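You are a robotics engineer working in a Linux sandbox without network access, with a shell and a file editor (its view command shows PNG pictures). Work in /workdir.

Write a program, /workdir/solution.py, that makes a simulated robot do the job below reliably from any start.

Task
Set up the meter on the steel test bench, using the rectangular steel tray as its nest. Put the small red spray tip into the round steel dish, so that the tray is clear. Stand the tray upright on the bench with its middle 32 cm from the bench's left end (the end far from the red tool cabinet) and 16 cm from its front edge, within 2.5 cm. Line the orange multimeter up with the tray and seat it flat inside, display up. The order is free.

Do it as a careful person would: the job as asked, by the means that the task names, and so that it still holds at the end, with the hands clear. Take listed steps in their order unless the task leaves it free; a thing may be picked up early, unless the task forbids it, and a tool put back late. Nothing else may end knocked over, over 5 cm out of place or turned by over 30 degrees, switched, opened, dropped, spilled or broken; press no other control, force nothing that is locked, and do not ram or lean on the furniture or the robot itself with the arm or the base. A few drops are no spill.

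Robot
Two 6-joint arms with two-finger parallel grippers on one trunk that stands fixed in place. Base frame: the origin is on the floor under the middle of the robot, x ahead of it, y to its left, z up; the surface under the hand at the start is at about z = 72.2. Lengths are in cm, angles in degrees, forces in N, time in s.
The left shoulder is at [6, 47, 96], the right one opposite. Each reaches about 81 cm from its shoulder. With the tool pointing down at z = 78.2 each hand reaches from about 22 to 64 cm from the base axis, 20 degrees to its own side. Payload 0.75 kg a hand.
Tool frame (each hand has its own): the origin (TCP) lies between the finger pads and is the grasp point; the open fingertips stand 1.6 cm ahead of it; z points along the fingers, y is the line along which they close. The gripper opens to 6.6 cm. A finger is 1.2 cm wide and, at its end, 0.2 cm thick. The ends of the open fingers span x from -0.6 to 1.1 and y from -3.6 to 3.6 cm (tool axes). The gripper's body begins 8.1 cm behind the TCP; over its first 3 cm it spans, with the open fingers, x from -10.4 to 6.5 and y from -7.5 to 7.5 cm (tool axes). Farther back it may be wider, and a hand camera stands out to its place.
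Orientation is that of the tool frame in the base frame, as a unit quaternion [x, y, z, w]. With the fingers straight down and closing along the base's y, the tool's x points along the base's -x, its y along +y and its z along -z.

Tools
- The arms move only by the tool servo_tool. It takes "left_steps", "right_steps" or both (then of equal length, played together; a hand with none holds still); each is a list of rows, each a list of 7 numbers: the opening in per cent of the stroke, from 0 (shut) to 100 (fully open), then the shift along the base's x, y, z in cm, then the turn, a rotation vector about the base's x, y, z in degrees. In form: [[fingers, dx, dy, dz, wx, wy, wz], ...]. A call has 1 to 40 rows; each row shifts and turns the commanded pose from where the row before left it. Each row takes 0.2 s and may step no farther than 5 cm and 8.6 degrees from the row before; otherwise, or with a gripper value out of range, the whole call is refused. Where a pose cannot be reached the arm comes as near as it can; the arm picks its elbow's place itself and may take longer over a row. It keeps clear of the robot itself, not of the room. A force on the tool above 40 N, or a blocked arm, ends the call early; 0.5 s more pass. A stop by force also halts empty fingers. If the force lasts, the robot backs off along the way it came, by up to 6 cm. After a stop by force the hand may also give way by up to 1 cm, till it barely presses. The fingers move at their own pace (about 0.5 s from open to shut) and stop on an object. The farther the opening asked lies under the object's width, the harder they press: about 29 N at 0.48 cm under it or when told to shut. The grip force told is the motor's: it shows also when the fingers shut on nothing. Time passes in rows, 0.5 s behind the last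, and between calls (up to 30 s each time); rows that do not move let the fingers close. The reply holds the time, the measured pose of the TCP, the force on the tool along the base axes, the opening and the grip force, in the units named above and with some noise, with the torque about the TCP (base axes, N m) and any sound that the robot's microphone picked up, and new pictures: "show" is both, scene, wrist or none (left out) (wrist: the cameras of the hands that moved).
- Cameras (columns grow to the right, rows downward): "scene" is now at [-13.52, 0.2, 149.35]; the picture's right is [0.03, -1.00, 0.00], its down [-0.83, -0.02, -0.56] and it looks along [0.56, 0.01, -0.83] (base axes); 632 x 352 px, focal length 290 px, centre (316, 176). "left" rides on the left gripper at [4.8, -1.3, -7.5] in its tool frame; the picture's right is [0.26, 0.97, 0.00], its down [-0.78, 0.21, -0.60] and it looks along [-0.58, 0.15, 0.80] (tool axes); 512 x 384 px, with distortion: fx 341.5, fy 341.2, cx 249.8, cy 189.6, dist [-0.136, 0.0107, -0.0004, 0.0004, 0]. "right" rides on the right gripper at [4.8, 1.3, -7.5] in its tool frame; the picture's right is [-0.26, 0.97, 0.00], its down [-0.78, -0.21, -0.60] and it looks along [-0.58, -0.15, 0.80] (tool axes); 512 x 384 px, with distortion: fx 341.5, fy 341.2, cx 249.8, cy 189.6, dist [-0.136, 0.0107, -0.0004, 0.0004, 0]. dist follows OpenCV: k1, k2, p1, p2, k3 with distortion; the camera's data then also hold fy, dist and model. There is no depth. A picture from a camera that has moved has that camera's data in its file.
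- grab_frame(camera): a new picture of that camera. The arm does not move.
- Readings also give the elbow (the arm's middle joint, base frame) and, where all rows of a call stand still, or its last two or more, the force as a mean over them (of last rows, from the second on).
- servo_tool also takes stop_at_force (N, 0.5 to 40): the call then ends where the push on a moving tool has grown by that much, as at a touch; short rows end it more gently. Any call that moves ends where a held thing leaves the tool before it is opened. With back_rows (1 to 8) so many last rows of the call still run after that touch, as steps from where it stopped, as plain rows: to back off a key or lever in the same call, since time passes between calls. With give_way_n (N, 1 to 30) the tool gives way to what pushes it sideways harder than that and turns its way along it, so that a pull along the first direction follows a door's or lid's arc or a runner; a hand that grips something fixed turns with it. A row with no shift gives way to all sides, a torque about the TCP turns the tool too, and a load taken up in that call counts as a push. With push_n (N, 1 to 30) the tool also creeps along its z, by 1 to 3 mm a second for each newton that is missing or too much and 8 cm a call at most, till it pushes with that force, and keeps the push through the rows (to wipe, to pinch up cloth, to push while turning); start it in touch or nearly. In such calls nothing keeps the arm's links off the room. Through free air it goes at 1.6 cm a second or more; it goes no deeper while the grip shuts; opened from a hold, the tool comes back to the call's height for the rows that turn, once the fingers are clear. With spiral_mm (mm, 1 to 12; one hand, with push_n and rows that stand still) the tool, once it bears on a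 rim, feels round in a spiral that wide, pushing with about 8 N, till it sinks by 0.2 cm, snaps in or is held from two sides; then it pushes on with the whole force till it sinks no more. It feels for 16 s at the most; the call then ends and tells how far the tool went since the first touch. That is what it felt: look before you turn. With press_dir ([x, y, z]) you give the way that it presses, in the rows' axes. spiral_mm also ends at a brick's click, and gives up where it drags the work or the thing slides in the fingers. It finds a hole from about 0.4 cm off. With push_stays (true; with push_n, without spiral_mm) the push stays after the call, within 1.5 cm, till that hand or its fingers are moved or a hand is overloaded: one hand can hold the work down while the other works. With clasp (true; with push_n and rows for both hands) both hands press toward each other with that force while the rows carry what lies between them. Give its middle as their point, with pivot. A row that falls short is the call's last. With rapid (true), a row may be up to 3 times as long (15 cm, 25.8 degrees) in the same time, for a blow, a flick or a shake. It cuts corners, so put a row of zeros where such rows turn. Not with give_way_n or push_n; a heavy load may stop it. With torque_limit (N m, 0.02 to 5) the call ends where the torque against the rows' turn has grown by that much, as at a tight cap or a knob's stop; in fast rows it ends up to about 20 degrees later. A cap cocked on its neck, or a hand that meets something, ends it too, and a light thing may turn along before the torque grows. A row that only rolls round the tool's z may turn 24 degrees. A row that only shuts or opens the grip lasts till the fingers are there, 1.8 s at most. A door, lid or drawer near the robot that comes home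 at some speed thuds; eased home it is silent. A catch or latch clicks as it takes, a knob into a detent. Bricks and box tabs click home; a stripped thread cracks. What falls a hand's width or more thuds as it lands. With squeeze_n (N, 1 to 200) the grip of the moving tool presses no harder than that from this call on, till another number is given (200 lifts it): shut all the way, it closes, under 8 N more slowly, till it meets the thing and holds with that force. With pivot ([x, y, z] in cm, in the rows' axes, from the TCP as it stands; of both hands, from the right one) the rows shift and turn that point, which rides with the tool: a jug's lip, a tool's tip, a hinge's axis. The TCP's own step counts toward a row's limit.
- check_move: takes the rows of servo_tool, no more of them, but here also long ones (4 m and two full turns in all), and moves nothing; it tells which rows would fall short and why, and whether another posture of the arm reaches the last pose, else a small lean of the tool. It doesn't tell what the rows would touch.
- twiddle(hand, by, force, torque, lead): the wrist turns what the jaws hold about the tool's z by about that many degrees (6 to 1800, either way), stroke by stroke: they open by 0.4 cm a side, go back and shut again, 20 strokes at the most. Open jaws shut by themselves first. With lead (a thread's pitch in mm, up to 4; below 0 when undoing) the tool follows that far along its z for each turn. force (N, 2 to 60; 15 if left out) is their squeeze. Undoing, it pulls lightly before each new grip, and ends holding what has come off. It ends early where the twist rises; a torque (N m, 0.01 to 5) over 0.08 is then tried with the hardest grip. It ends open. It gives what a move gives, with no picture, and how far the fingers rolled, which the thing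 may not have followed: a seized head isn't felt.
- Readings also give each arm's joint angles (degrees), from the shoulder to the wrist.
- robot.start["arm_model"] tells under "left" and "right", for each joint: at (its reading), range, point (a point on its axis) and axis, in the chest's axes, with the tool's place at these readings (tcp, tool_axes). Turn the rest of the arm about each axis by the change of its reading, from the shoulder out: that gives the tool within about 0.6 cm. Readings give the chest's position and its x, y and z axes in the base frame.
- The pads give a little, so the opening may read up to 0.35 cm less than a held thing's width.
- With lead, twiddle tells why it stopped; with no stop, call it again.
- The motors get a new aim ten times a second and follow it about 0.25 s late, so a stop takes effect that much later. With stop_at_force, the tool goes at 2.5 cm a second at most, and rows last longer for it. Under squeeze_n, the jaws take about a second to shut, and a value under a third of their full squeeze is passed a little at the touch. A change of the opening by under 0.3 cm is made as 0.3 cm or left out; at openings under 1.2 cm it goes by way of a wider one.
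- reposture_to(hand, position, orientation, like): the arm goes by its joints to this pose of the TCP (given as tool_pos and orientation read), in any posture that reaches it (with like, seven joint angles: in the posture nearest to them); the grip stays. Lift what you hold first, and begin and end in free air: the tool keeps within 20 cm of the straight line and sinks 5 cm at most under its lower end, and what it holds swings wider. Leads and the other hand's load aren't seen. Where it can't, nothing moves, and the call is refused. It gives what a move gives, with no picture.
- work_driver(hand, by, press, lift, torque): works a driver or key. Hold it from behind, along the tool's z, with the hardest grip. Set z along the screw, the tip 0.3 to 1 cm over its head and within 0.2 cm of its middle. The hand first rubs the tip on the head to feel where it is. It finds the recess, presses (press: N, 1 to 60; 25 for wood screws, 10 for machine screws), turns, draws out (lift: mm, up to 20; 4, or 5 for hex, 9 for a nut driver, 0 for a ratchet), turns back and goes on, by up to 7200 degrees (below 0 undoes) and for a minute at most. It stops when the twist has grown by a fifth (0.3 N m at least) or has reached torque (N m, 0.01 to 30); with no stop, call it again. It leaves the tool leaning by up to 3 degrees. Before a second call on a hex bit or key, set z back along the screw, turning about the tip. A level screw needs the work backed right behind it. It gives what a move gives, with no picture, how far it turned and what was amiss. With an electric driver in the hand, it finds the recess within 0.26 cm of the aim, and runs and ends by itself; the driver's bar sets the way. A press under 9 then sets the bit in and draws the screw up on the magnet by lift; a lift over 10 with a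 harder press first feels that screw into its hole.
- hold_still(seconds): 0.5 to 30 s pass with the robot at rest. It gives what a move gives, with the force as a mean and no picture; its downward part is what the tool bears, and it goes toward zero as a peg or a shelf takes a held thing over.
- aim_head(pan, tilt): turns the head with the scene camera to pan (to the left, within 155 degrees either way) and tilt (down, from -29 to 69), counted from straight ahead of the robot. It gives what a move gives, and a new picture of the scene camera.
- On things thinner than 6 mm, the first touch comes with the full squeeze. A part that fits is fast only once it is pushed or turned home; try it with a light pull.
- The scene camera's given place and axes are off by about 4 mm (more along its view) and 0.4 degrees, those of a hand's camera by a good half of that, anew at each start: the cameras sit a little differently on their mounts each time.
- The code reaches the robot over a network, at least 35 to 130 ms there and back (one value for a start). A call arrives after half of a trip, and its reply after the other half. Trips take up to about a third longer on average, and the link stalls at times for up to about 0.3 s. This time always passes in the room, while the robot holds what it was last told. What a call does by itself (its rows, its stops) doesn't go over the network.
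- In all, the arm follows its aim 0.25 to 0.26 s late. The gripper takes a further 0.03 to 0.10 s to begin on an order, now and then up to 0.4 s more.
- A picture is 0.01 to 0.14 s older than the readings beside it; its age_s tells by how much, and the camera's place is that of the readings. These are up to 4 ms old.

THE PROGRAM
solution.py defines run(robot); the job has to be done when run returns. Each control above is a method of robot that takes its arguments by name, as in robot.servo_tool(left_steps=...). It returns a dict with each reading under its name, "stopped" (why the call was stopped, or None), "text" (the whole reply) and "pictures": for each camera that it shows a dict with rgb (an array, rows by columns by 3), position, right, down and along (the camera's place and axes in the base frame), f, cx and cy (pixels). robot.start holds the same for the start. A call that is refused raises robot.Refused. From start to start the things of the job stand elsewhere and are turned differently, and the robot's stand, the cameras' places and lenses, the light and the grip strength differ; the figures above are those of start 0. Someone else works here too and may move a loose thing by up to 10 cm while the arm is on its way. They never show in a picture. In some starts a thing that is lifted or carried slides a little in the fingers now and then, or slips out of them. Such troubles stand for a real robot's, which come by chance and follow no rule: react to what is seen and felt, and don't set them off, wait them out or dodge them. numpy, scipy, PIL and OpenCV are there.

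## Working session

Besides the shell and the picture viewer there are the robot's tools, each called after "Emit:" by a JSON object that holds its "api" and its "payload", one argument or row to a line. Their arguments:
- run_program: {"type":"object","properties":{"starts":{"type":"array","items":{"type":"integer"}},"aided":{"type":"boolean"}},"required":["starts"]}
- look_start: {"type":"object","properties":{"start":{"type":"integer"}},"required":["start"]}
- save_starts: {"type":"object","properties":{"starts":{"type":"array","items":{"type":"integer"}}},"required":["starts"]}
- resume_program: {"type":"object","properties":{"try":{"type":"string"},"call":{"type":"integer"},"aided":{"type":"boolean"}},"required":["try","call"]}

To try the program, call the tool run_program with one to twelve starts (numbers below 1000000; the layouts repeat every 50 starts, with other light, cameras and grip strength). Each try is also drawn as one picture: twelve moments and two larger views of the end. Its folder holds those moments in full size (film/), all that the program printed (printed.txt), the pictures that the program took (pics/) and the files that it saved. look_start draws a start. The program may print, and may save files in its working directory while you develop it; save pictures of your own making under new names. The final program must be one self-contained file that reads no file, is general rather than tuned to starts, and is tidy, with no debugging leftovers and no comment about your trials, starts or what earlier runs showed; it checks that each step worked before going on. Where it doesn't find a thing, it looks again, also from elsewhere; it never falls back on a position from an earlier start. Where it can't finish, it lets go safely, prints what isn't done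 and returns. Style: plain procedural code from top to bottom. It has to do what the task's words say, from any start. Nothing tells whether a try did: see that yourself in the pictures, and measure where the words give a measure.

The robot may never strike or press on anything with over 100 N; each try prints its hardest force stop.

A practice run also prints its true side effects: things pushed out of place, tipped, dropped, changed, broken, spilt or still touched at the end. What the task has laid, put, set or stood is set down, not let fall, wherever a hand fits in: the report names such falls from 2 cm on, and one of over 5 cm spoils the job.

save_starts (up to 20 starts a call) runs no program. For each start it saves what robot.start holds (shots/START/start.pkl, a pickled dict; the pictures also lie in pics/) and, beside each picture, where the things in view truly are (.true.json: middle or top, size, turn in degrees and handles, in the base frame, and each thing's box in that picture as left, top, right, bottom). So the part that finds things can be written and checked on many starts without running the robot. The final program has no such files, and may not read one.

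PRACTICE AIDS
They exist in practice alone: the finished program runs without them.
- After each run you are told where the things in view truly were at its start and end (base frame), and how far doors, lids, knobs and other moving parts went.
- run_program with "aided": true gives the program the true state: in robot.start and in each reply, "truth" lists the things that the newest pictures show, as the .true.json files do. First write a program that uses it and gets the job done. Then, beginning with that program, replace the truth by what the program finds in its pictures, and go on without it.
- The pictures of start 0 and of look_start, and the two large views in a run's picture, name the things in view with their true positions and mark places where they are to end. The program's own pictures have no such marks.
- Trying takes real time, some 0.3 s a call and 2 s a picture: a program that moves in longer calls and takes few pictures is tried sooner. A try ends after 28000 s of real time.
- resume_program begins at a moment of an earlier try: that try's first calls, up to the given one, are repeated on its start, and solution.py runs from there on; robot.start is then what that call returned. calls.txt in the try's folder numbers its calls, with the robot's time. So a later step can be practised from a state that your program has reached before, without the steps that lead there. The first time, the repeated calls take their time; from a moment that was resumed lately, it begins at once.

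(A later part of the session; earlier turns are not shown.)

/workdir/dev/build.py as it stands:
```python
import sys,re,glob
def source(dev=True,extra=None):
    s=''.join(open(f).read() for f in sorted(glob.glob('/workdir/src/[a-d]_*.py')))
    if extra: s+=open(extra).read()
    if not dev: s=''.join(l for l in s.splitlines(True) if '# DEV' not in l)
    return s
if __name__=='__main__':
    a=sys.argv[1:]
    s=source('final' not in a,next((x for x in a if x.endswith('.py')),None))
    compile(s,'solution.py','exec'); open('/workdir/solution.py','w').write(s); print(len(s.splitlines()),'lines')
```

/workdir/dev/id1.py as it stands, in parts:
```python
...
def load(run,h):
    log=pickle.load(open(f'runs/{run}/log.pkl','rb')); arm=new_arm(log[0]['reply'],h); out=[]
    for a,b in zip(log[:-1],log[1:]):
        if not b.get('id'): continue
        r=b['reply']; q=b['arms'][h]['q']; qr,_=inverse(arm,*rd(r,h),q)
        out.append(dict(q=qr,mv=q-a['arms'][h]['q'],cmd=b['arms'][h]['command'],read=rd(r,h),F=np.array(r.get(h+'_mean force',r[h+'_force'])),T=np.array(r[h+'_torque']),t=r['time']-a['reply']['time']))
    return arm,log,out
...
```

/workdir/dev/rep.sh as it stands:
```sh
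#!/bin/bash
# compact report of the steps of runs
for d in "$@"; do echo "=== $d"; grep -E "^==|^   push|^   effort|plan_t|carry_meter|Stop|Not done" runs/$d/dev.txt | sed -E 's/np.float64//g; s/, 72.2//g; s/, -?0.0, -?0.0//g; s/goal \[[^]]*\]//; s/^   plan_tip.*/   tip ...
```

```bash
cd /workdir; bash dev/rep.sh 047_start81 047_start78 047_start82 047_start32; grep -n "Stopped" -B3 -A2 runs/047_start81/dev.txt | head -120
```

```text
=== 047_start81

4.1 [] meter [37.3, -20.5, 274.0] tray [42.7, 13.6, 90.7] tip [42.7, 13.7] tray(42.0 14.2 73.9 -90 0) meter(36.2 -19.7 75.0 -86 0) effort 5.45 0.66 push right [ 0. 0. 10.] == done True
29.6 [] meter [36.3, -10.8, -85.9] tray [42.7, 13.6, 90.7] tip [42.7, 13.7] tray(42.0 14.2 73.9 -90 0) meter(35.4 -10.1 75.0 -86 0) effort 1.11 0.66 push right [90. -0.9 3. ] == done True Stopped: out of reach Stopped: out of reach Stopped: out of reach Stoppe
65.1 [] meter [33.6, -11.0, -87.5] tray [42.7, 13.6, 90.7] tip [42.7, 13.7] tray(42.0 14.2 73.9 -90 0) meter(32.6 -10.3 75.0 -87 0) effort 0.62 0.66 tray left (0, 0, -90, 0) 0.019198079547694518 == done True Stopped: out of reach Stopped: out of reach Stopped:
97.7 [] meter [33.6, -11.0, -87.5] tray [43.7, 3.5, 90.2] tip [43.6, 3.9] tray(42.7 4.4 73.9 -91 0) meter(32.6 -10.3 75.0 -87 0) effort 0.48 0.53 tray left (0, 0, -90, 0) 0.02595269542850049 == done True
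119.4 [] meter [33.6, -11.0, -87.5] tray [43.4, 3.8, 89.9] tip [43.3, 4.0] tray(42.5 4.6 73.9 -91 0) meter(32.6 -10.3 75.0 -87 0) effort 0.43 0.48 tip == done True
152.3 [] meter [33.6, -11.0, -87.4] tray [43.5, 3.7, 89.7] tip [65.1, -5.9] tray(42.5 4.6 73.9 -91 0) meter(32.6 -10.3 75.0 -87 0) effort 0.42 0.47 carry_meter [0.37] == done False
168.0 [] meter [33.6, -11.0, -87.5] tray [43.5, 3.7, 89.7] tip [65.1, -5.9] tray(42.5 4.6 73.9 -91 0) meter(32.6 -10.3 75.0 -87 0) effort 0.42 0.47 carry_meter [0.37] == done False
183.6 [] meter [33.6, -11.0, -87.5] tray [43.5, 3.7, 89.7] tip [65.1, -5.9] tray(42.5 4.6 73.9 -91 0) meter(32.6 -10.3 75.0 -87 0) effort 0.42 0.47 carry_meter [0.37] == done False
199.4 [] meter [33.6, -11.0, -87.5] tray [43.5, 3.7, 89.7] tip [65.1, -5.9] tray(42.5 4.6 73.9 -91 0) meter(32.6 -10.3 75.0 -87 0) effort 0.42 0.47 carry_meter [0.37] == done False
215.1 [] meter [33.6, -11.0, -87.5] tray [43.5, 3.7, 89.7] tip [65.1, -5.9] tray(42.5 4.6 73.9 -91 0) meter(32.6 -10.3 75.0 -87 0) effort 0.42 0.47 carry_meter [0.37] == done False
230.7 [] meter [33.6, -11.0, -87.5] tray [43.5, 3.7, 89.7] tip [65.1, -5.9] tray(42.5 4.6 73.9 -91 0) meter(32.6 -10.3 75.0 -87 0) Not done: the meter is not seated in the tray

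=== 047_start78

4.4 [] meter [36.0, -15.3, 172.9] tray [41.7, 21.6, 90.8] tip [41.7, 21.8] tray(42.0 21.2 73.9 -90 0) meter(35.8 -16.1 75.0 173 0) effort 10.97 0.50 push right [90. -2.7 8. ] == done True
29.2 [] meter [37.6, -7.2, 160.3] tray [41.7, 21.6, 90.8] tip [41.8, 21.8] tray(42.0 21.2 73.9 -90 0) meter(37.5 -7.9 75.0 160 0) effort 7.41 0.50 push right [180. -5.1 6. ] == done True
58.2 [] meter [33.0, -3.9, 133.5] tray [41.7, 21.6, 90.8] tip [41.8, 21.8] tray(42.0 21.2 73.9 -90 0) meter(32.9 -4.6 75.0 134 0) effort 3.17 0.50 push left [ 0. -5.1 6. ] == done True
83.7 [] meter [35.7, -9.1, 102.3] tray [41.7, 21.6, 90.8] tip [41.8, 21.8] tray(42.0 21.2 73.9 -90 0) meter(35.6 -9.8 75.0 102 0) effort 1.01 0.52 push right [270. -2.7 3. ] == done True Stopped: out of reach Stopped: out of reach Stopped: out of reach
123.0 [] meter [33.3, -9.4, 96.7] tray [41.7, 21.6, 90.8] tip [41.8, 21.8] tray(42.0 21.2 73.9 -90 0) meter(33.1 -10.1 75.0 97 0) effort 0.43 0.52 tray left (0, 0, -90, 0) 0.0 == done True
145.2 [] meter [33.3, -9.4, 96.7] tray [42.5, 5.6, 89.6] tip [42.5, 5.7] tray(42.5 5.1 73.9 -90 0) meter(33.1 -10.1 75.0 97 0) effort 0.42 0.51 tip == done True
177.4 [] meter [33.3, -9.4, 96.7] tray [42.4, 5.7, 89.6] tip [64.1, 14.6] tray(42.5 5.1 73.9 -90 0) meter(33.1 -10.1 75.0 97 0) effort 0.41 0.51 carry_meter [0.37] Stopped: out of reach == done False
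186.8 [] meter [33.3, -9.4, 96.7] tray [42.4, 5.7, 89.6] tip [64.1, 14.7] tray(42.5 5.1 73.9 -90 0) meter(33.1 -10.1 75.0 97 0) effort 0.41 0.51 carry_meter [0.37] == done False
202.4 [] meter [33.3, -9.4, 96.7] tray [42.4, 5.7, 89.6] tip [64.1, 14.7] tray(42.5 5.1 73.9 -90 0) meter(33.1 -10.1 75.0 97 0) effort 0.41 0.51 carry_meter [0.37] == done False
217.6 [] meter [33.3, -9.4, 96.7] tray [42.4, 5.7, 89.6] tip [64.1, 14.7] tray(42.5 5.1 73.9 -90 0) meter(33.1 -10.1 75.0 97 0) effort 0.41 0.51 carry_meter [0.37] == done False
232.9 [] meter [33.3, -9.4, 96.7] tray [42.4, 5.7, 89.6] tip [64.1, 14.6] tray(42.5 5.1 73.9 -90 0) meter(33.1 -10.1 75.0 97 0) effort 0.41 0.51 carry_meter [0.37] == done False
248.0 [] meter [33.3, -9.4, 96.7] tray [42.4, 5.7, 89.6] tip [64.2, 14.6] tray(42.5 5.1 73.9 -90 0) meter(33.1 -10.1 75.0 97 0) Not done: the meter is not seated in the tray

=== 047_start82

4.4 [] meter [30.8, -12.4, 90.4] tray [42.7, 21.2, 89.8] tip [42.8, 21.4] tray(44.2 22.0 73.9 -90 0) meter(31.7 -12.3 75.0 91 0) effort 0.58 0.24 push right [180. 0. 3.] == done True
26.6 [] meter [30.8, -9.2, 90.7] tray [42.7, 21.2, 89.8] tip [42.8, 21.5] tray(44.2 22.0 73.9 -90 0) meter(31.7 -9.1 75.0 91 0) effort 0.27 0.27 tray left (0, 0, -90, 0) 0.0 == done True
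52.0 [] meter [30.8, -9.2, 90.6] tray [39.3, 8.9, 90.1] tip [39.3, 9.4] tray(40.6 9.7 73.9 -89 0) meter(31.7 -9.1 75.0 91 0) effort 0.27 0.26 tip == done False
76.8 [] meter [30.8, -9.2, 90.6] tray [39.5, 9.0, 89.6] tip [38.9, 7.5] tray(40.6 9.7 73.9 -89 0) meter(31.7 -9.1 75.0 91 0) effort 0.27 0.27 tip == done False
102.3 [] meter [30.8, -9.2, 90.7] tray [39.6, 9.0, 89.5] tip [39.4, 5.4] tray(40.6 9.7 73.9 -89 0) meter(31.7 -9.1 75.0 91 0) effort 0.27 0.27 tip == done False
127.3 [] meter [30.8, -9.2, 90.7] tray [39.3, 8.0, 93.1] tip [39.5, 3.7] tray(40.7 8.6 73.9 -88 0) meter(31.7 -9.1 75.0 91 0) effort 0.27 0.27 tray left (0, 0, -90, 0) 0.0 == done True
150.6 [] meter [30.8, -9.2, 90.7] tray [39.3, 9.0, 90.1] tip [39.2, 4.9] tray(40.7 9.7 73.9 -89 0) meter(31.7 -9.1 75.0 91 0) effort 0.28 0.27 tip == done False
174.4 [] meter [30.8, -9.2, 90.7] tray [39.0, 5.5, 90.1] tip [38.8, 0.9] tray(40.4 5.9 73.9 -91 0) meter(31.7 -9.1 75.0 91 0) effort 0.28 0.27 tray left (0, 0, -90, 0) 0.0 == done True
198.3 [] meter [30.8, -9.2, 90.7] tray [39.3, 9.1, 89.8] tip [39.3, 5.0] tray(40.7 9.7 73.9 -90 0) meter(31.7 -9.1 75.0 91 0) effort 0.29 0.27 tip == done False
222.5 [] meter [30.8, -9.2, 90.7] tray [39.4, 8.4, 91.5] tip [39.3, 4.1] tray(40.7 8.9 73.9 -89 0) meter(31.7 -9.1 75.0 91 0) effort 0.29 0.27 tip == done True
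255.1 [] meter [30.8, -9.2, 90.7] tray [39.5, 8.4, 90.4] tip [60.0, 5.9] tray(40.7 8.9 73.9 -89 0) meter(31.7 -9.1 75.0 91 0) effort 0.29 0.27 carry_meter [0.28] == done True
311.9 [] meter [39.7, 8.6, 72.6, 87.9, 0.4, -0.1] tray [39.7, 8.6, 90.6] tip [60.0, 5.9] tray(40.7 8.9 73.9 -89 0) meter(40.7 8.9 75.4 88 0)

=== 047_start32

4.3 [] meter [32.2, -11.7, 91.0] tray [44.2, 22.6, 90.1] tip [44.5, 22.7] tray(44.2 22.0 73.9 -90 0) meter(31.7 -12.3 75.0 91 0) effort 0.72 0.37 push right [180. -1.7 8. ] == done True
28.5 [] meter [33.4, -4.2, 71.9] tray [44.2, 22.6, 90.1] tip [44.5, 22.7] tray(44.2 22.0 73.9 -90 0) meter(33.0 -4.9 75.0 72 0) effort 0.75 0.35 push left [0. 5.1 3. ] == done True
52.8 [] meter [32.9, -7.1, 86.0] tray [44.2, 22.6, 90.1] tip [44.5, 22.7] tray(44.2 22.0 73.9 -90 0) meter(32.4 -7.7 75.0 86 0) effort 0.36 0.37 tray left (0, 0, -90, 0) 0.0 == done True
78.3 [] meter [32.9, -7.1, 86.0] tray [42.7, 10.5, 91.4] tip [43.0, 10.8] tray(42.6 10.0 73.9 -91 0) meter(32.4 -7.7 75.0 86 0) effort 0.37 0.38 tip == done True
112.7 [] meter [32.9, -7.1, 86.0] tray [42.9, 10.6, 90.0] tip [63.0, 7.8] tray(42.6 10.0 73.9 -91 0) meter(32.4 -7.7 75.0 86 0) effort 0.37 0.38 carry_meter [0.37] == done True
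167.6 [] meter [42.9, 10.7, 72.6, 87.6, 0.2, -0.1] tray [43.0, 10.7, 89.7] tip [63.0, 7.8] tray(42.7 10.2 73.9 -90 0) meter(42.5 10.3 75.4 87 0)

28-   #15 r [-0.29 -0.03 -0.22] [ -22.   35. -113.] F18
29-   #16 r [-0.06 -0.11  0.01] [ -16.   44. -121.] F9
30-== done True
31:Stopped: out of reach
32:Stopped: out of reach
33:Stopped: out of reach
34-   meter [ 33.56 -11.04  72.2  -87.45   0.    -0.  ] 1.0 1.0
35-   tip [43.  13.5] 4.00168
36-   vessels dish [64.73 -5.91] 0.90 tray [42.68 13.5  90.24] 0.70; dish [64.72 -5.95] 0.90 tray [42.74 13.5  90.82] 0.71;
37:Stopped: out of reach
38:Stopped: out of reach
39:Stopped: out of reach
40-== t 65.1 [] goal [43.0, 4.2, 72.2, 90.0, 0.0, 0.0] meter [33.6, -11.0, 72.2, -87.5, 0.0, -0.0] tray [42.7, 13.6, 72.2, 90.7, -0.0, 0.0] dish [64.7, -5.9, 72.2, 5.7, -0.0, -0.0] tip [42.7, 13.7] tip(42.0 14.2 74.0 -90 0) tray(42.0 14.2 73.9 -90 0) meter(32.6 -10.3 75.0 -87 0)
41-   effort 0.62 0.66 [ 34.   -10.25  72.2   90.     0.     0.  ]
--
50-   tray width 0.27
51-   #31 l [0.04 0.   0.24] [ 2. 62. 45.] F9
52-== done True
53:Stopped: out of reach
54:Stopped: out of reach
55:Stopped: out of reach
56-   meter [ 33.56 -11.04  72.2  -87.46   0.    -0.  ] 1.0 1.0
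57-   tip [44.  4.] 4.5582056
58-   vessels dish [64.84 -5.9 ] 0.89 tray [43.65  3.48 90.08] 0.79; dish [64.84 -5.88] 0.89 tray [43.67  3.5  90.21] 0.79;
59:Stopped: out of reach
60-   #37 l [ 0.2  -0.04 -0.49] [ 3. 87.  7.] F13 r [ 0.14 -0.06  0.  ] [-174.  -92. -162.] F12
61-== t 97.7 [] goal [43.0, 4.2, 72.2, 90.0, 0.0, 0.0] meter [33.6, -11.0, 72.2, -87.5, 0.0, -0.0] tray [43.7, 3.5, 72.2, 90.2, 0.0, -0.0] dish [64.8, -5.9, 72.2, -3.2, -0.0, 0.0] tip [43.6, 3.9] tip(42.8 4.5 74.0 -91 0) tray(42.7 4.4 73.9 -91 0) meter(32.6 -10.3 75.0 -87 0)
```

```bash
cd /workdir; cat /tmp/l.py; python3 - <<'E'
import pickle
for r in ['047_start81','047_start78']:
    L=pickle.load(open(f'runs/{r}/log.pkl','rb'))
    for i,l in enumerate(L):
        t=l['reply']['text']
        if 'reach' in t:
            print(r,i,[x for x in t.split('\n') if 'reach' in x])
E
```

```text
import pickle, numpy as np, sys
sys.path.insert(0,'/workdir/dev')
import build
exec(build.source())
L=pickle.load(open('/workdir/runs/%s/log.pkl'%sys.argv[1],'rb'))
h=sys.argv[4] if len(sys.argv)>4 else 'left'
for i in range(int(sys.argv[2]),int(sys.argv[3])):
    r=L[i]['reply']; a=L[i]['job'][h]
    R=a['R']; z=R[:,2]
    far=norm(a['p']-HAND*z-a['points'][1])
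    print(i,r['time'],'p',a['p'],'cmd',a['command'][0],'lean %.0f toward %.0f far %.1f'%(np.degrees(np.arccos(-z[2])),bearing(z),far),'J',r[h+'_joint angles'],'F',r[h+'_force'],'bias',a['bias'],dev_truth({'reply':r})[:32])
    t=[l for l in r['text'].splitlines() if not l.startswith(('left','right','time','chest','head'))]
    if t: print('      ',' | '.join(t)[:400])
047_start81 17 ['right hand out of reach, approached as far as the arm can: row 21 (row 21: joint 6 at its end (1 is at the shoulder); short by 1.5 cm and 8.0 degrees)']
047_start81 18 ['right hand out of reach, approached as far as the arm can: row 5 (row 5: joint 6 at its end (1 is at the shoulder); short by 2.3 cm and 8.0 degrees)']
047_start81 19 ['right hand out of reach, approached as far as the arm can: row 2 (row 2: joint 6 at its end (1 is at the shoulder); short by 2.1 cm and 5.0 degrees)']
047_start81 21 ['right hand out of reach, approached as far as the arm can: row 2 (row 2: joint 6 at its end (1 is at the shoulder); short by 2.1 cm and 5.0 degrees)']
047_start81 22 ['right hand out of reach, approached as far as the arm can: row 2 (row 2: joint 6 at its end (1 is at the shoulder); short by 2.1 cm and 5.0 degrees)']
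047_start81 23 ['right hand out of reach, approached as far as the arm can: row 2 (row 2: joint 6 at its end (1 is at the shoulder); short by 2.1 cm and 5.0 degrees)']
047_start81 32 ['right hand out of reach, approached as far as the arm can: row 4 (row 4: joint 6 at its end (1 is at the shoulder); short by 2.0 cm and 5.0 degrees)']
047_start81 33 ['right hand out of reach, approached as far as the arm can: row 2 (row 2: joint 6 at its end (1 is at the shoulder); short by 2.1 cm and 5.0 degrees)']
047_start81 34 ['right hand out of reach, approached as far as the arm can: row 2 (row 2: joint 6 at its end (1 is at the shoulder); short by 2.1 cm and 5.0 degrees)']
047_start81 36 ['right hand out of reach, approached as far as the arm can: row 2 (row 2: joint 6 at its end (1 is at the shoulder); short by 2.1 cm and 5.0 degrees)']
047_start78 33 ['right hand out of reach, approached as far as the arm can: row 19 (row 19: joint 6 at its end (1 is at the shoulder); short by 1.5 cm and 8.0 degrees)']
047_start78 34 ['right hand out of reach, approached as far as the arm can: row 4 (row 4: joint 6 at its end (1 is at the shoulder); short by 1.9 cm and 6.0 degrees)']
047_start78 35 ['right hand out of reach, approached as far as the arm can: row 3 (row 3: joint 6 at its end (1 is at the shoulder); short by 1.5 cm and 4.0 degrees)']
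047_start78 62 ['right hand out of reach, approached as far as the arm can: row 2 (row 2: joint 4, 6 at its end (1 is at the shoulder); short by 0.4 cm and 2.0 degrees)']
```

```bash
cd /workdir; python3 /tmp/l.py 047_start81 12 25 right | cut -c1-330; python3 - <<'E'
import pickle,numpy as np
s=pickle.load(open('/workdir/shots/0/start.pkl','rb'))
print(s['arm_model']['left']['range'], s['arm_model']['right']['range'])
E
```

```text
12 41.4 p [ 46.94 -11.93  82.49] cmd [ 46.42 -11.8   82.5 ] lean 21 toward 5 far 48.6 J [45.3, 36.6, 0.0, 84.5, -15.5, 45.5, -124.4] F [2.0, 3.8, 5.0] bias [ 0.   -0.3  -0.22  0.    0.24  0.  ] tip(42.0 14.2 74.0 -90 0) tray(4
13 43.4 p [ 47.02 -12.15  82.3 ] cmd [ 46.42 -11.8   82.5 ] lean 20 toward 5 far 48.6 J [45.1, 36.7, 0.0, 84.6, -15.4, 45.4, -124.7] F [-2.7, -2.8, 3.6] bias [ 0.   -0.16 -0.37  0.    0.44  0.  ] tip(42.0 14.2 74.0 -90 0) tray(4
14 45.4 p [ 46.97 -11.81  76.4 ] cmd [ 46.61 -11.22  76.86] lean 20 toward 4 far 48.6 J [45.5, 43.7, 0.0, 84.4, -17.9, 39.3, -120.8] F [-11.0, -11.5, 5.5] bias [ 0.   -0.16 -0.37  0.    0.44  0.  ] tip(42.0 14.2 74.0 -90 0) tray(4
15 47.5 p [ 42.97 -12.52  76.45] cmd [ 42.46 -11.85  78.13] lean 20 toward 4 far 45.3 J [48.5, 38.8, 0.0, 94.5, -21.9, 35.2, -113.2] F [13.1, 12.2, -5.8] bias [ 0.   -0.15 -0.17  0.    0.29  0.  ] tip(42.0 14.2 74.0 -90 0) tray(4
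16 49.3 p [ 44.23 -12.37  82.44] cmd [ 44.08 -11.77  84.78] lean 20 toward 5 far 46.6 J [47.3, 33.2, 0.0, 90.8, -16.5, 43.6, -121.3] F [-1.3, -1.9, -9.4] bias [ 0.   -0.15 -0.17  0.    0.29  0.  ] tip(42.0 14.2 74.0 -90 0) tray(4
17 54.5 p [ 32.87 -26.58  94.01] cmd [ 27.76 -38.86 107.9 ] lean 46 toward 24 far 23.3 J [46.9, -17.9, 0.0, 146.4, -61.5, 18.8, -175.0] F [7.9, 10.4, -2.0] bias [ 0.   -0.22 -0.03  0.    0.35  0.  ] tip(42.0 14.2 74.0 -90 0) tray(4
18 56.3 p [ 32.05 -29.03  94.28] cmd [ 27.96 -38.8  107.21] lean 51 toward 33 far 19.6 J [36.1, -24.6, 0.0, 154.0, -81.9, 3.0, -176.0] F [7.4, 9.1, 2.0] bias [0. 0. 0. 0. 0. 0.] tip(42.0 14.2 74.0 -90 0) tray(4
19 57.4 p [ 32.03 -29.05  94.26] cmd [ 27.96 -38.8  107.21] lean 51 toward 33 far 19.5 J [36.1, -24.7, 0.0, 154.0, -82.0, 3.0, -176.0] F [7.3, 8.0, 2.1] bias [0. 0. 0. 0. 0. 0.] tip(42.0 14.2 74.0 -90 0) tray(4
20 58.5 p [ 32.01 -29.06  94.25] cmd [ 32.15 -29.18  94.65] lean 51 toward 33 far 19.5 J [36.1, -24.7, 0.0, 154.1, -82.0, 2.9, -176.0] F [6.9, 8.2, 2.7] bias [0. 0. 0. 0. 0. 0.] tip(42.0 14.2 74.0 -90 0) tray(4
21 62.9 p [ 32.02 -29.16  94.26] cmd [ 27.96 -38.8  107.21] lean 51 toward 34 far 19.4 J [35.6, -24.8, 0.0, 154.2, -82.4, 2.4, -176.2] F [7.1, 8.6, 2.0] bias [0. 0. 0. 0. 0. 0.] tip(42.0 14.2 74.0 -90 0) tray(4
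22 64.0 p [ 32.03 -29.16  94.35] cmd [ 27.96 -38.8  107.21] lean 51 toward 33 far 19.4 J [35.6, -25.0, 0.0, 154.2, -83.8, 2.4, -175.4] F [8.3, 6.2, 2.1] bias [0. 0. 0. 0. 0. 0.] tip(42.0 14.2 74.0 -90 0) tray(4
23 65.1 p [ 32.02 -29.15  94.34] cmd [ 27.96 -38.8  107.21] lean 51 toward 34 far 19.4 J [35.4, -25.0, 0.0, 154.3, -84.1, 2.0, -175.4] F [6.1, 7.9, 2.4] bias [0. 0. 0. 0. 0. 0.] tip(42.0 14.2 74.0 -90 0) tray(4
24 68.2 p [ 31.98 -29.19  94.31] cmd [ 32.15 -29.28  94.74] lean 51 toward 34 far 19.4 J [35.3, -25.1, 0.0, 154.3, -84.1, 2.0, -175.4] F [5.6, 6.8, 1.0] bias [0. 0. 0. 0. 0. 0.] tip(42.0 14.2 74.0 -90 0) tray(4
[[-175.0, 175.0], [-104.0, 70.0], [0.0, 0.0], [2.0, 178.0], [-175.0, 175.0], [-105.0, 126.0], [-175.0, 175.0]] [[-175.0, 175.0], [-104.0, 70.0], [0.0, 0.0], [2.0, 178.0], [-175.0, 175.0], [-105.0, 126.0], [-175.0, 175.0]]
```

```bash
cd /workdir; sed -n 1,75p runs/047_start82/dev.txt | cut -c1-250
```

```text
   #1 l [0.03 0.07 0.12] [-0. 88.  7.] F13 r [-0.04  0.16  0.12] [-0. 92. 18.] F12
   meter [ 30.78 -12.37  72.2   90.42   0.     0.  ] 0.8846153846153846 1.0
   tip [43.  21.5] 4.5840354
   vessels dish [60.88  4.03] 0.93 tray [42.76 21.24 90.09] 0.70; dish [60.83  4.01] 0.93 tray [42.74 21.2  89.8 ] 0.70;
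== t 4.4 [] goal [39.5, 9.0, 72.2, 90.0, 0.0, 0.0] meter [30.8, -12.4, 72.2, 90.4, 0.0, 0.0] tray [42.7, 21.2, 72.2, 89.8, -0.0, -0.0] dish [60.8, 4.0, 72.2, 3.9, 0.0, 0.0] tip [42.8, 21.4] tip(44.2 22.0 74.0 -90 0) tray(44.2 22.0 73.9 -90 0) meter(3
   effort 0.58 0.24 [30.5 -9.  72.2 90.   0.   0. ]
   push right [180.   0.   3.] 0.4 [30.75 -9.37 72.2  90.42  0.    0.  ]
   #3 r [0.03 0.02 0.23] [-0. 63.  5.] F12
   observe right meter [ 1.58 -0.27 -0.35 -2.22 -0.73  0.05] view 0.99 found 1.00 chi 2.6 [0.16 0.26 0.37 0.4  1.05 0.77]
   #4 r [0.03 0.04 0.27] [ -1.  47. -41.] F7
   observe right meter [-0.06  0.26  0.26 -0.1   0.31  0.36] view 0.62 found 1.00 chi 2.6 [0.07 0.06 0.2  0.64 0.67 0.7 ]
   #6 r [0.17 0.13 0.29] [ -1.  39. -41.] F9
   #7 r [-0.27 -0.2  -0.12] [ -0.  43. -37.] F16
   #8 r [-0.25 -0.04 -0.03] [ -0.  52. -38.] F9
== done True
   #9 r [ 0.39 -0.11 -0.01] [-0. 92. 20.] F8
   meter [30.76 -9.22 72.2  90.67  0.    0.  ] 0.8846153846153846 1.0
   tip [43.  21.5] 4.5286255
   vessels dish [60.7   4.04] 0.92 tray [42.78 21.19 89.52] 0.70; dish [60.68  4.05] 0.92 tray [42.75 21.27 89.61] 0.70;
== t 26.6 [] goal [39.5, 9.0, 72.2, 90.0, 0.0, 0.0] meter [30.8, -9.2, 72.2, 90.7, 0.0, 0.0] tray [42.7, 21.2, 72.2, 89.8, -0.0, -0.0] dish [60.7, 4.1, 72.2, -2.5, -0.0, -0.0] tip [42.8, 21.5] tip(44.2 22.0 74.0 -90 0) tray(44.2 22.0 73.9 -90 0) mete
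   effort 0.27 0.27 [30.5 -9.  72.2 90.   0.   0. ]
   plan_tray left (0, 0, -90, 0) 0.0
   #11 l [-0.15 -0.02  0.19] [-0. 63.  4.] F13
   observe left tray [1.54 2.26 0.19 4.01 0.09 2.96] view 0.81 found 1.00 chi 8.5 [0.08 0.25 0.16 0.27 0.84 0.36]
   #12 l [-0.09 -0.08 -0.22] [ 1. 51. 27.] F7
   observe left tray [ 0.18 -0.58  0.03 -0.08  0.24 -0.06] view 0.28 found 1.00 chi 2.3 [1.22 0.15 1.11 0.36 1.75 3.88]
   #13 l [0.13 0.01 0.27] [ 1. 46. 28.] F7
   #15 l [ 0.09 -0.16  0.35] [ 1. 52. 45.] F18
   #16 l [ 0.   -0.06  0.16] [ 1. 52. 45.] F16
   tray width 0.25
   #18 l [0.02 0.06 0.03] [ 1. 59. 45.] F9
== done True
   #19 l [ 0.23 -0.04  0.2 ] [ 1. 90.  9.] F7
   meter [30.76 -9.22 72.2  90.65  0.    0.  ] 0.8846153846153846 1.0
   tip [39.5  9.5] 5.0580916
   vessels dish [60.53  3.99] 0.93 tray [39.27  8.99 90.21] 0.70; dish [60.73  4.06] 0.92 tray [39.27  8.93 90.09] 0.70;
== t 52.0 [] goal [39.5, 9.0, 72.2, 90.0, 0.0, 0.0] meter [30.8, -9.2, 72.2, 90.6, 0.0, 0.0] tray [39.3, 8.9, 72.2, 90.1, -0.0, -0.0] dish [60.7, 4.1, 72.2, -3.7, -0.0, -0.0] tip [39.3, 9.4] tip(40.6 9.7 74.0 -89 0) tray(40.6 9.7 73.9 -89 0) meter(31
   effort 0.27 0.26 [30.5 -9.  72.2 90.   0.   0. ]
   plan_tip (np.float64(1.6152055319435419), 'left', 5.4, (array([39.3 ,  9.36, 72.6 ]), np.float64(-93.49113995525437), 27)) (np.float64(1.2264277541657642), (array([59.32,  5.47, 74.  ]), np.float64(-38.1086803624231), 36))
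   #21 l [ 0.09 -0.05 -0.13] [ 1. 67.  6.] F14
   observe left tray [ 0.5   0.26 -0.06 -0.39 -0.33  0.1 ] view 0.77 found 0.98 chi 0.9 [0.11 0.19 0.29 0.31 0.78 0.55]
   tip [39.5  9. ] 5.3124743
   #22 l [-0.37  0.22 -0.23] [ 38.  42. -81.] F6
   tip [39.5  9.5] 5.95804
   #23 l [-0.2   0.24 -0.14] [ 40.  40. -82.] F17
   tip [39.5  9.5] 5.835307
   #24 l [ 0.06 -0.22 -0.05] [ 43.  37. -85.] F17
   tip width 0.0
   #27 l [-0.09 -0.07  0.09] [ 38.  42. -82.] F18
== done False
   #28 l [0.32 0.01 0.32] [ 2. 90.  9.] F8
   meter [30.76 -9.22 72.2  90.64  0.    0.  ] 0.8846153846153846 1.0
   tip [39.   7.5] 4.6848865
   vessels dish [60.72  4.12] 0.92 tray [39.19  8.93 90.76] 0.72; dish [60.7   4.09] 0.92 tray [39.23  8.98 90.71] 0.73;
== t 76.8 [] goal [39.5, 9.0, 72.2, 90.0, 0.0, 0.0] meter [30.8, -9.2, 72.2, 90.6, 0.0, 0.0] tray [39.5, 9.0, 72.2, 89.6, -0.0, -0.0] dish [60.7, 4.1, 72.2, -2.9, -0.0, -0.0] tip [38.9, 7.5] tip(40.2 7.8 74.0 -70 0) tray(40.6 9.7 73.9 -89 0) meter(31
   effort 0.27 0.27 [30.5 -8.5 72.2 90.   0.   0. ]
   plan_tip (np.float64(1.627087463249459), 'left', 5.4, (array([38.95,  7.47, 72.6 ]), np.float64(-95.18070894840227), 27)) (np.float64(1.2383096854716813), (array([59.28,  5.5 , 74.  ]), np.float64(-38.10496902198807), 36))
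   #30 l [-0.33 -0.31 -0.26] [ 1. 69.  5.] F15
   observe left tray [ 0.08  0.14 -0.01 -0.13 -0.39  0.15] view 0.76 found 1.00 chi 0.5 [0.1  0.24 0.26 0.29 0.93 0.48]
   tip [39.  7.] 5.476124
   #31 l [-0.16 -0.27 -0.15] [ 38.  43. -80.] F6
   tip [39.   7.5] 6.215242
   #32 l [ 0.03 -0.19 -0.04] [ 40.  40. -82.] F16
   tip [39.   7.5] 6.2725415
   #33 l [-0.21  0.16 -0.12] [ 41.  39. -82.] F16
   tip width 0.0
   #36 l [-0.24  0.08  0.32] [ 38.  44. -81.] F19
== done False
   #37 l [ 0.1  -0.2   0.09] [ 2. 90.  9.] F9
   meter [30.76 -9.23 72.2  90.67  0.    0.  ] 0.8846153846153846 1.0
   tip [39.5  5.5] 4.38599
   vessels dish [60.67  3.97] 0.92 tray [39.24  9.1  92.06] 0.68; dish [60.55  4.02] 0.92 tray [39.23  9.13 92.  ] 0.69;
== t 102.3 [] goal [39.5, 9.0, 72.2, 90.0, 0.0, 0.0] meter [30.8, -9.2, 72.2, 90.7, 0.0, 0.0] tray [39.6, 9.0, 72.2, 89.5, -0.0, -0.0] dish [60.6, 4.0, 72.2, -5.1, 0.0, 0.0] tip [39.4, 5.4] tip(40.7 5.8 74.0 -93 0) tray(40.6 9.7 73.9 -89 0) meter(31.
   effort 0.27 0.27 [30.5 -8.5 72.2 90.   0.   0. ]
   plan_tip (np.float64(1.6162951371834546), 'left', 5.4, (array([39.35,  5.45, 72.6 ]), np.float64(-96.24260412519445), 27)) (np.float64(1.2275173594056767), (array([59.14,  5.43, 74.  ]), np.float64(-38.22405009211704), 36))
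```

```bash
cd /workdir; python3 /tmp/l.py 047_start82 21 29 left | cut -c1-330; ls runs/047_start82/pics | head -40; grep -n "TIP\b" src/a_see.py | head; grep -h "plan_tip" runs/047_start*/dev.txt | sed 's/np.float64//g' | cut -c1-200
```

```text
21 59.0 p [30.39 15.61 90.83] cmd [31.42 16.23 91.76] lean 0 toward -57 far 42.3 J [49.7, 13.8, 0.0, 101.2, 1.3, 67.3, 5.7] F [-9.3, 11.5, -0.1] bias [ 0.   -0.52 -0.09  0.    0.05  0.  ] tip(40.6 9.7 74.0 -89 0) tray(40
22 62.9 p [40.03 11.76 80.51] cmd [40.99 12.67 81.3 ] lean 27 toward -93 far 43.3 J [34.7, 32.8, 0.0, 97.7, 38.1, 42.3, -81.1] F [2.5, -2.1, 5.5] bias [ 0.   -0.39 -0.21  0.    0.13  0.  ] tip(40.6 9.7 74.0 -89 0) tray(40
23 64.1 p [39.93 10.84 77.75] cmd [41.23 11.37 78.91] lean 27 toward -93 far 43.8 J [35.7, 37.0, 0.0, 96.3, 40.1, 39.9, -82.6] F [-12.8, 10.3, 5.2] bias [ 0.   -0.43  0.02  0.    0.11  0.  ] tip(40.6 9.7 74.0 -89 0) tray(40
24 66.0 p [39.62  9.95 74.98] cmd [41.1  10.15 76.15] lean 27 toward -93 far 44.2 J [36.8, 41.1, 0.0, 95.1, 42.7, 37.2, -84.8] F [-12.5, 10.6, 6.8] bias [ 0.   -0.54  0.46  0.   -0.06  0.  ] tip(40.6 9.7 74.0 -89 0) tray(40
25 67.6 p [39.66  9.89 74.99] cmd [41.1  10.15 76.15] lean 27 toward -93 far 44.3 J [36.9, 41.2, 0.0, 95.0, 42.4, 37.2, -84.5] F [-10.2, 9.0, 5.5] bias [ 0.   -0.34  0.07  0.    0.07  0.  ] tip(40.2 7.8 74.0 -70 0) tray(40
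26 69.2 p [39.68  9.86 74.98] cmd [41.1  10.15 76.15] lean 27 toward -93 far 44.3 J [37.0, 41.2, 0.0, 94.9, 42.2, 37.1, -84.5] F [-5.5, 5.0, 4.6] bias [ 0.   -0.34  0.07  0.    0.07  0.  ] tip(40.2 7.8 74.0 -70 0) tray(40
27 70.8 p [39.91 12.64 80.23] cmd [41.31 13.16 82.83] lean 27 toward -92 far 42.7 J [34.0, 32.3, 0.0, 99.3, 38.4, 41.8, -82.1] F [13.8, -10.1, -8.1] bias [ 0.   -0.34  0.07  0.    0.07  0.  ] tip(40.2 7.8 74.0 -70 0) tray(40
28 75.7 p [ 29.68  43.99 104.68] cmd [ 30.19  44.46 106.3 ] lean 0 toward -132 far 37.3 J [5.0, -20.3, 0.0, 112.8, 1.5, 90.1, 9.5] F [2.2, -0.2, -8.1] bias [ 0.   -0.39  0.06  0.    0.23  0.  ] tip(40.2 7.8 74.0 -70 0) tray(40
000_left.json
000_left.png
000_right.json
000_right.png
000_scene.json
000_scene.png
002_scene.json
002_scene.png
003_right.json
003_right.png
005_right.json
005_right.png
005_scene.json
005_scene.png
013_scene.json
013_scene.png
014_left.json
014_left.png
016_left.json
016_left.png
027_scene.json
027_scene.png
028_left.json
028_left.png
030_left.json
030_left.png
031_left.json
031_left.png
040_scene.json
040_scene.png
041_left.json
041_left.png
043_left.json
043_left.png
044_left.json
044_left.png
053_scene.json
053_scene.png
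054_left.json
054_left.png
25:TIP = np.array([1.5, 1.5, 3.0])
   plan_tip ((2.0337374656361393), 'left', 5.4, (array([41.22,  9.4 , 72.6 ]), (-91.8540266877021), 36)) ((1.6170523599492275), (array([60.79,  5.5 , 74.  ]), (-37.35653096715376), 36))
   plan_tip ((2.8143077860094285), 'left', 5.4, (array([42.99, 10.77, 72.6 ]), (-89.39310678622763), 27)) ((2.4255300082316507), (array([62.16,  6.89, 74.  ]), (-35.78965549764613), 36))
   plan_tip ((1.7869394362733497), 'left', 5.4, (array([48.3 ,  5.63, 72.6 ]), (-74.34053824117277), 27)) ((1.3930266617795872), (array([66.56, 15.94, 74.  ]), (-27.639157143325292), 36))
   plan_tip ((0.8975184653479069), 'left', 5.4, (array([42.48,  5.68, 72.6 ]), (-93.56019603120671), 36)) ((0.48083335966099483), (array([63.41, 13.73, 74.  ]), (-45.089543285493036), 36))
   plan_tip ((2.7816070751745055), 'right', 5.4, (array([43.26,  3.99, 72.6 ]), (53.83335312137259), 27)) ((2.2737618542986877), (array([63.19, -7.31, 74.  ]), (35.03703983156035), 36))
   plan_tip ((1.6152055319435419), 'left', 5.4, (array([39.3 ,  9.36, 72.6 ]), (-93.49113995525437), 27)) ((1.2264277541657642), (array([59.32,  5.47, 74.  ]), (-38.1086803624231), 36))
   plan_tip ((1.627087463249459), 'left', 5.4, (array([38.95,  7.47, 72.6 ]), (-95.18070894840227), 27)) ((1.2383096854716813), (array([59.28,  5.5 , 74.  ]), (-38.10496902198807), 36))
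   plan_tip ((1.6162951371834546), 'left', 5.4, (array([39.35,  5.45, 72.6 ]), (-96.24260412519445), 27)) ((1.2275173594056767), (array([59.14,  5.43, 74.  ]), (-38.22405009211704), 36))
   plan_tip ((1.6449707342140287), 'left', 5.4, (array([39.25,  4.89, 72.6 ]), (-96.70015833223148), 36)) ((1.2277413850657481), (array([59.14,  5.41, 74.  ]), (-38.24272282060404), 36))
   plan_tip ((1.708871441494577), 'left', 5.4, (array([39.31,  5.03, 72.6 ]), (-96.55165701056164), 36)) ((1.2916420923462963), (array([59.16,  5.38, 74.  ]), (-38.24656073512019), 36))
   plan_tip ((1.690300476594292), 'left', 5.4, (array([39.27,  4.06, 72.6 ]), (-82.22461950314319), 27)) ((1.3196159048559484), (array([59.11,  5.43, 74.  ]), (-38.243200457399816), 36))
   plan_tip ((3.016073504033894), 'left', 5.4, (array([42.62,  5.19, 72.6 ]), (-93.78839072646613), 36)) ((2.422801576253451), (array([63.33,  6.85, 74.  ]), (-50.28148535135527), 45))
   plan_tip ((1.832720636391792), 'left', 5.4, (array([35.72,  4.92, 72.6 ]), (-99.78160514146677), 27)) ((1.4439428586140142), (array([58.84,  3.39, 74.  ]), (-39.6961066872862), 36))
```

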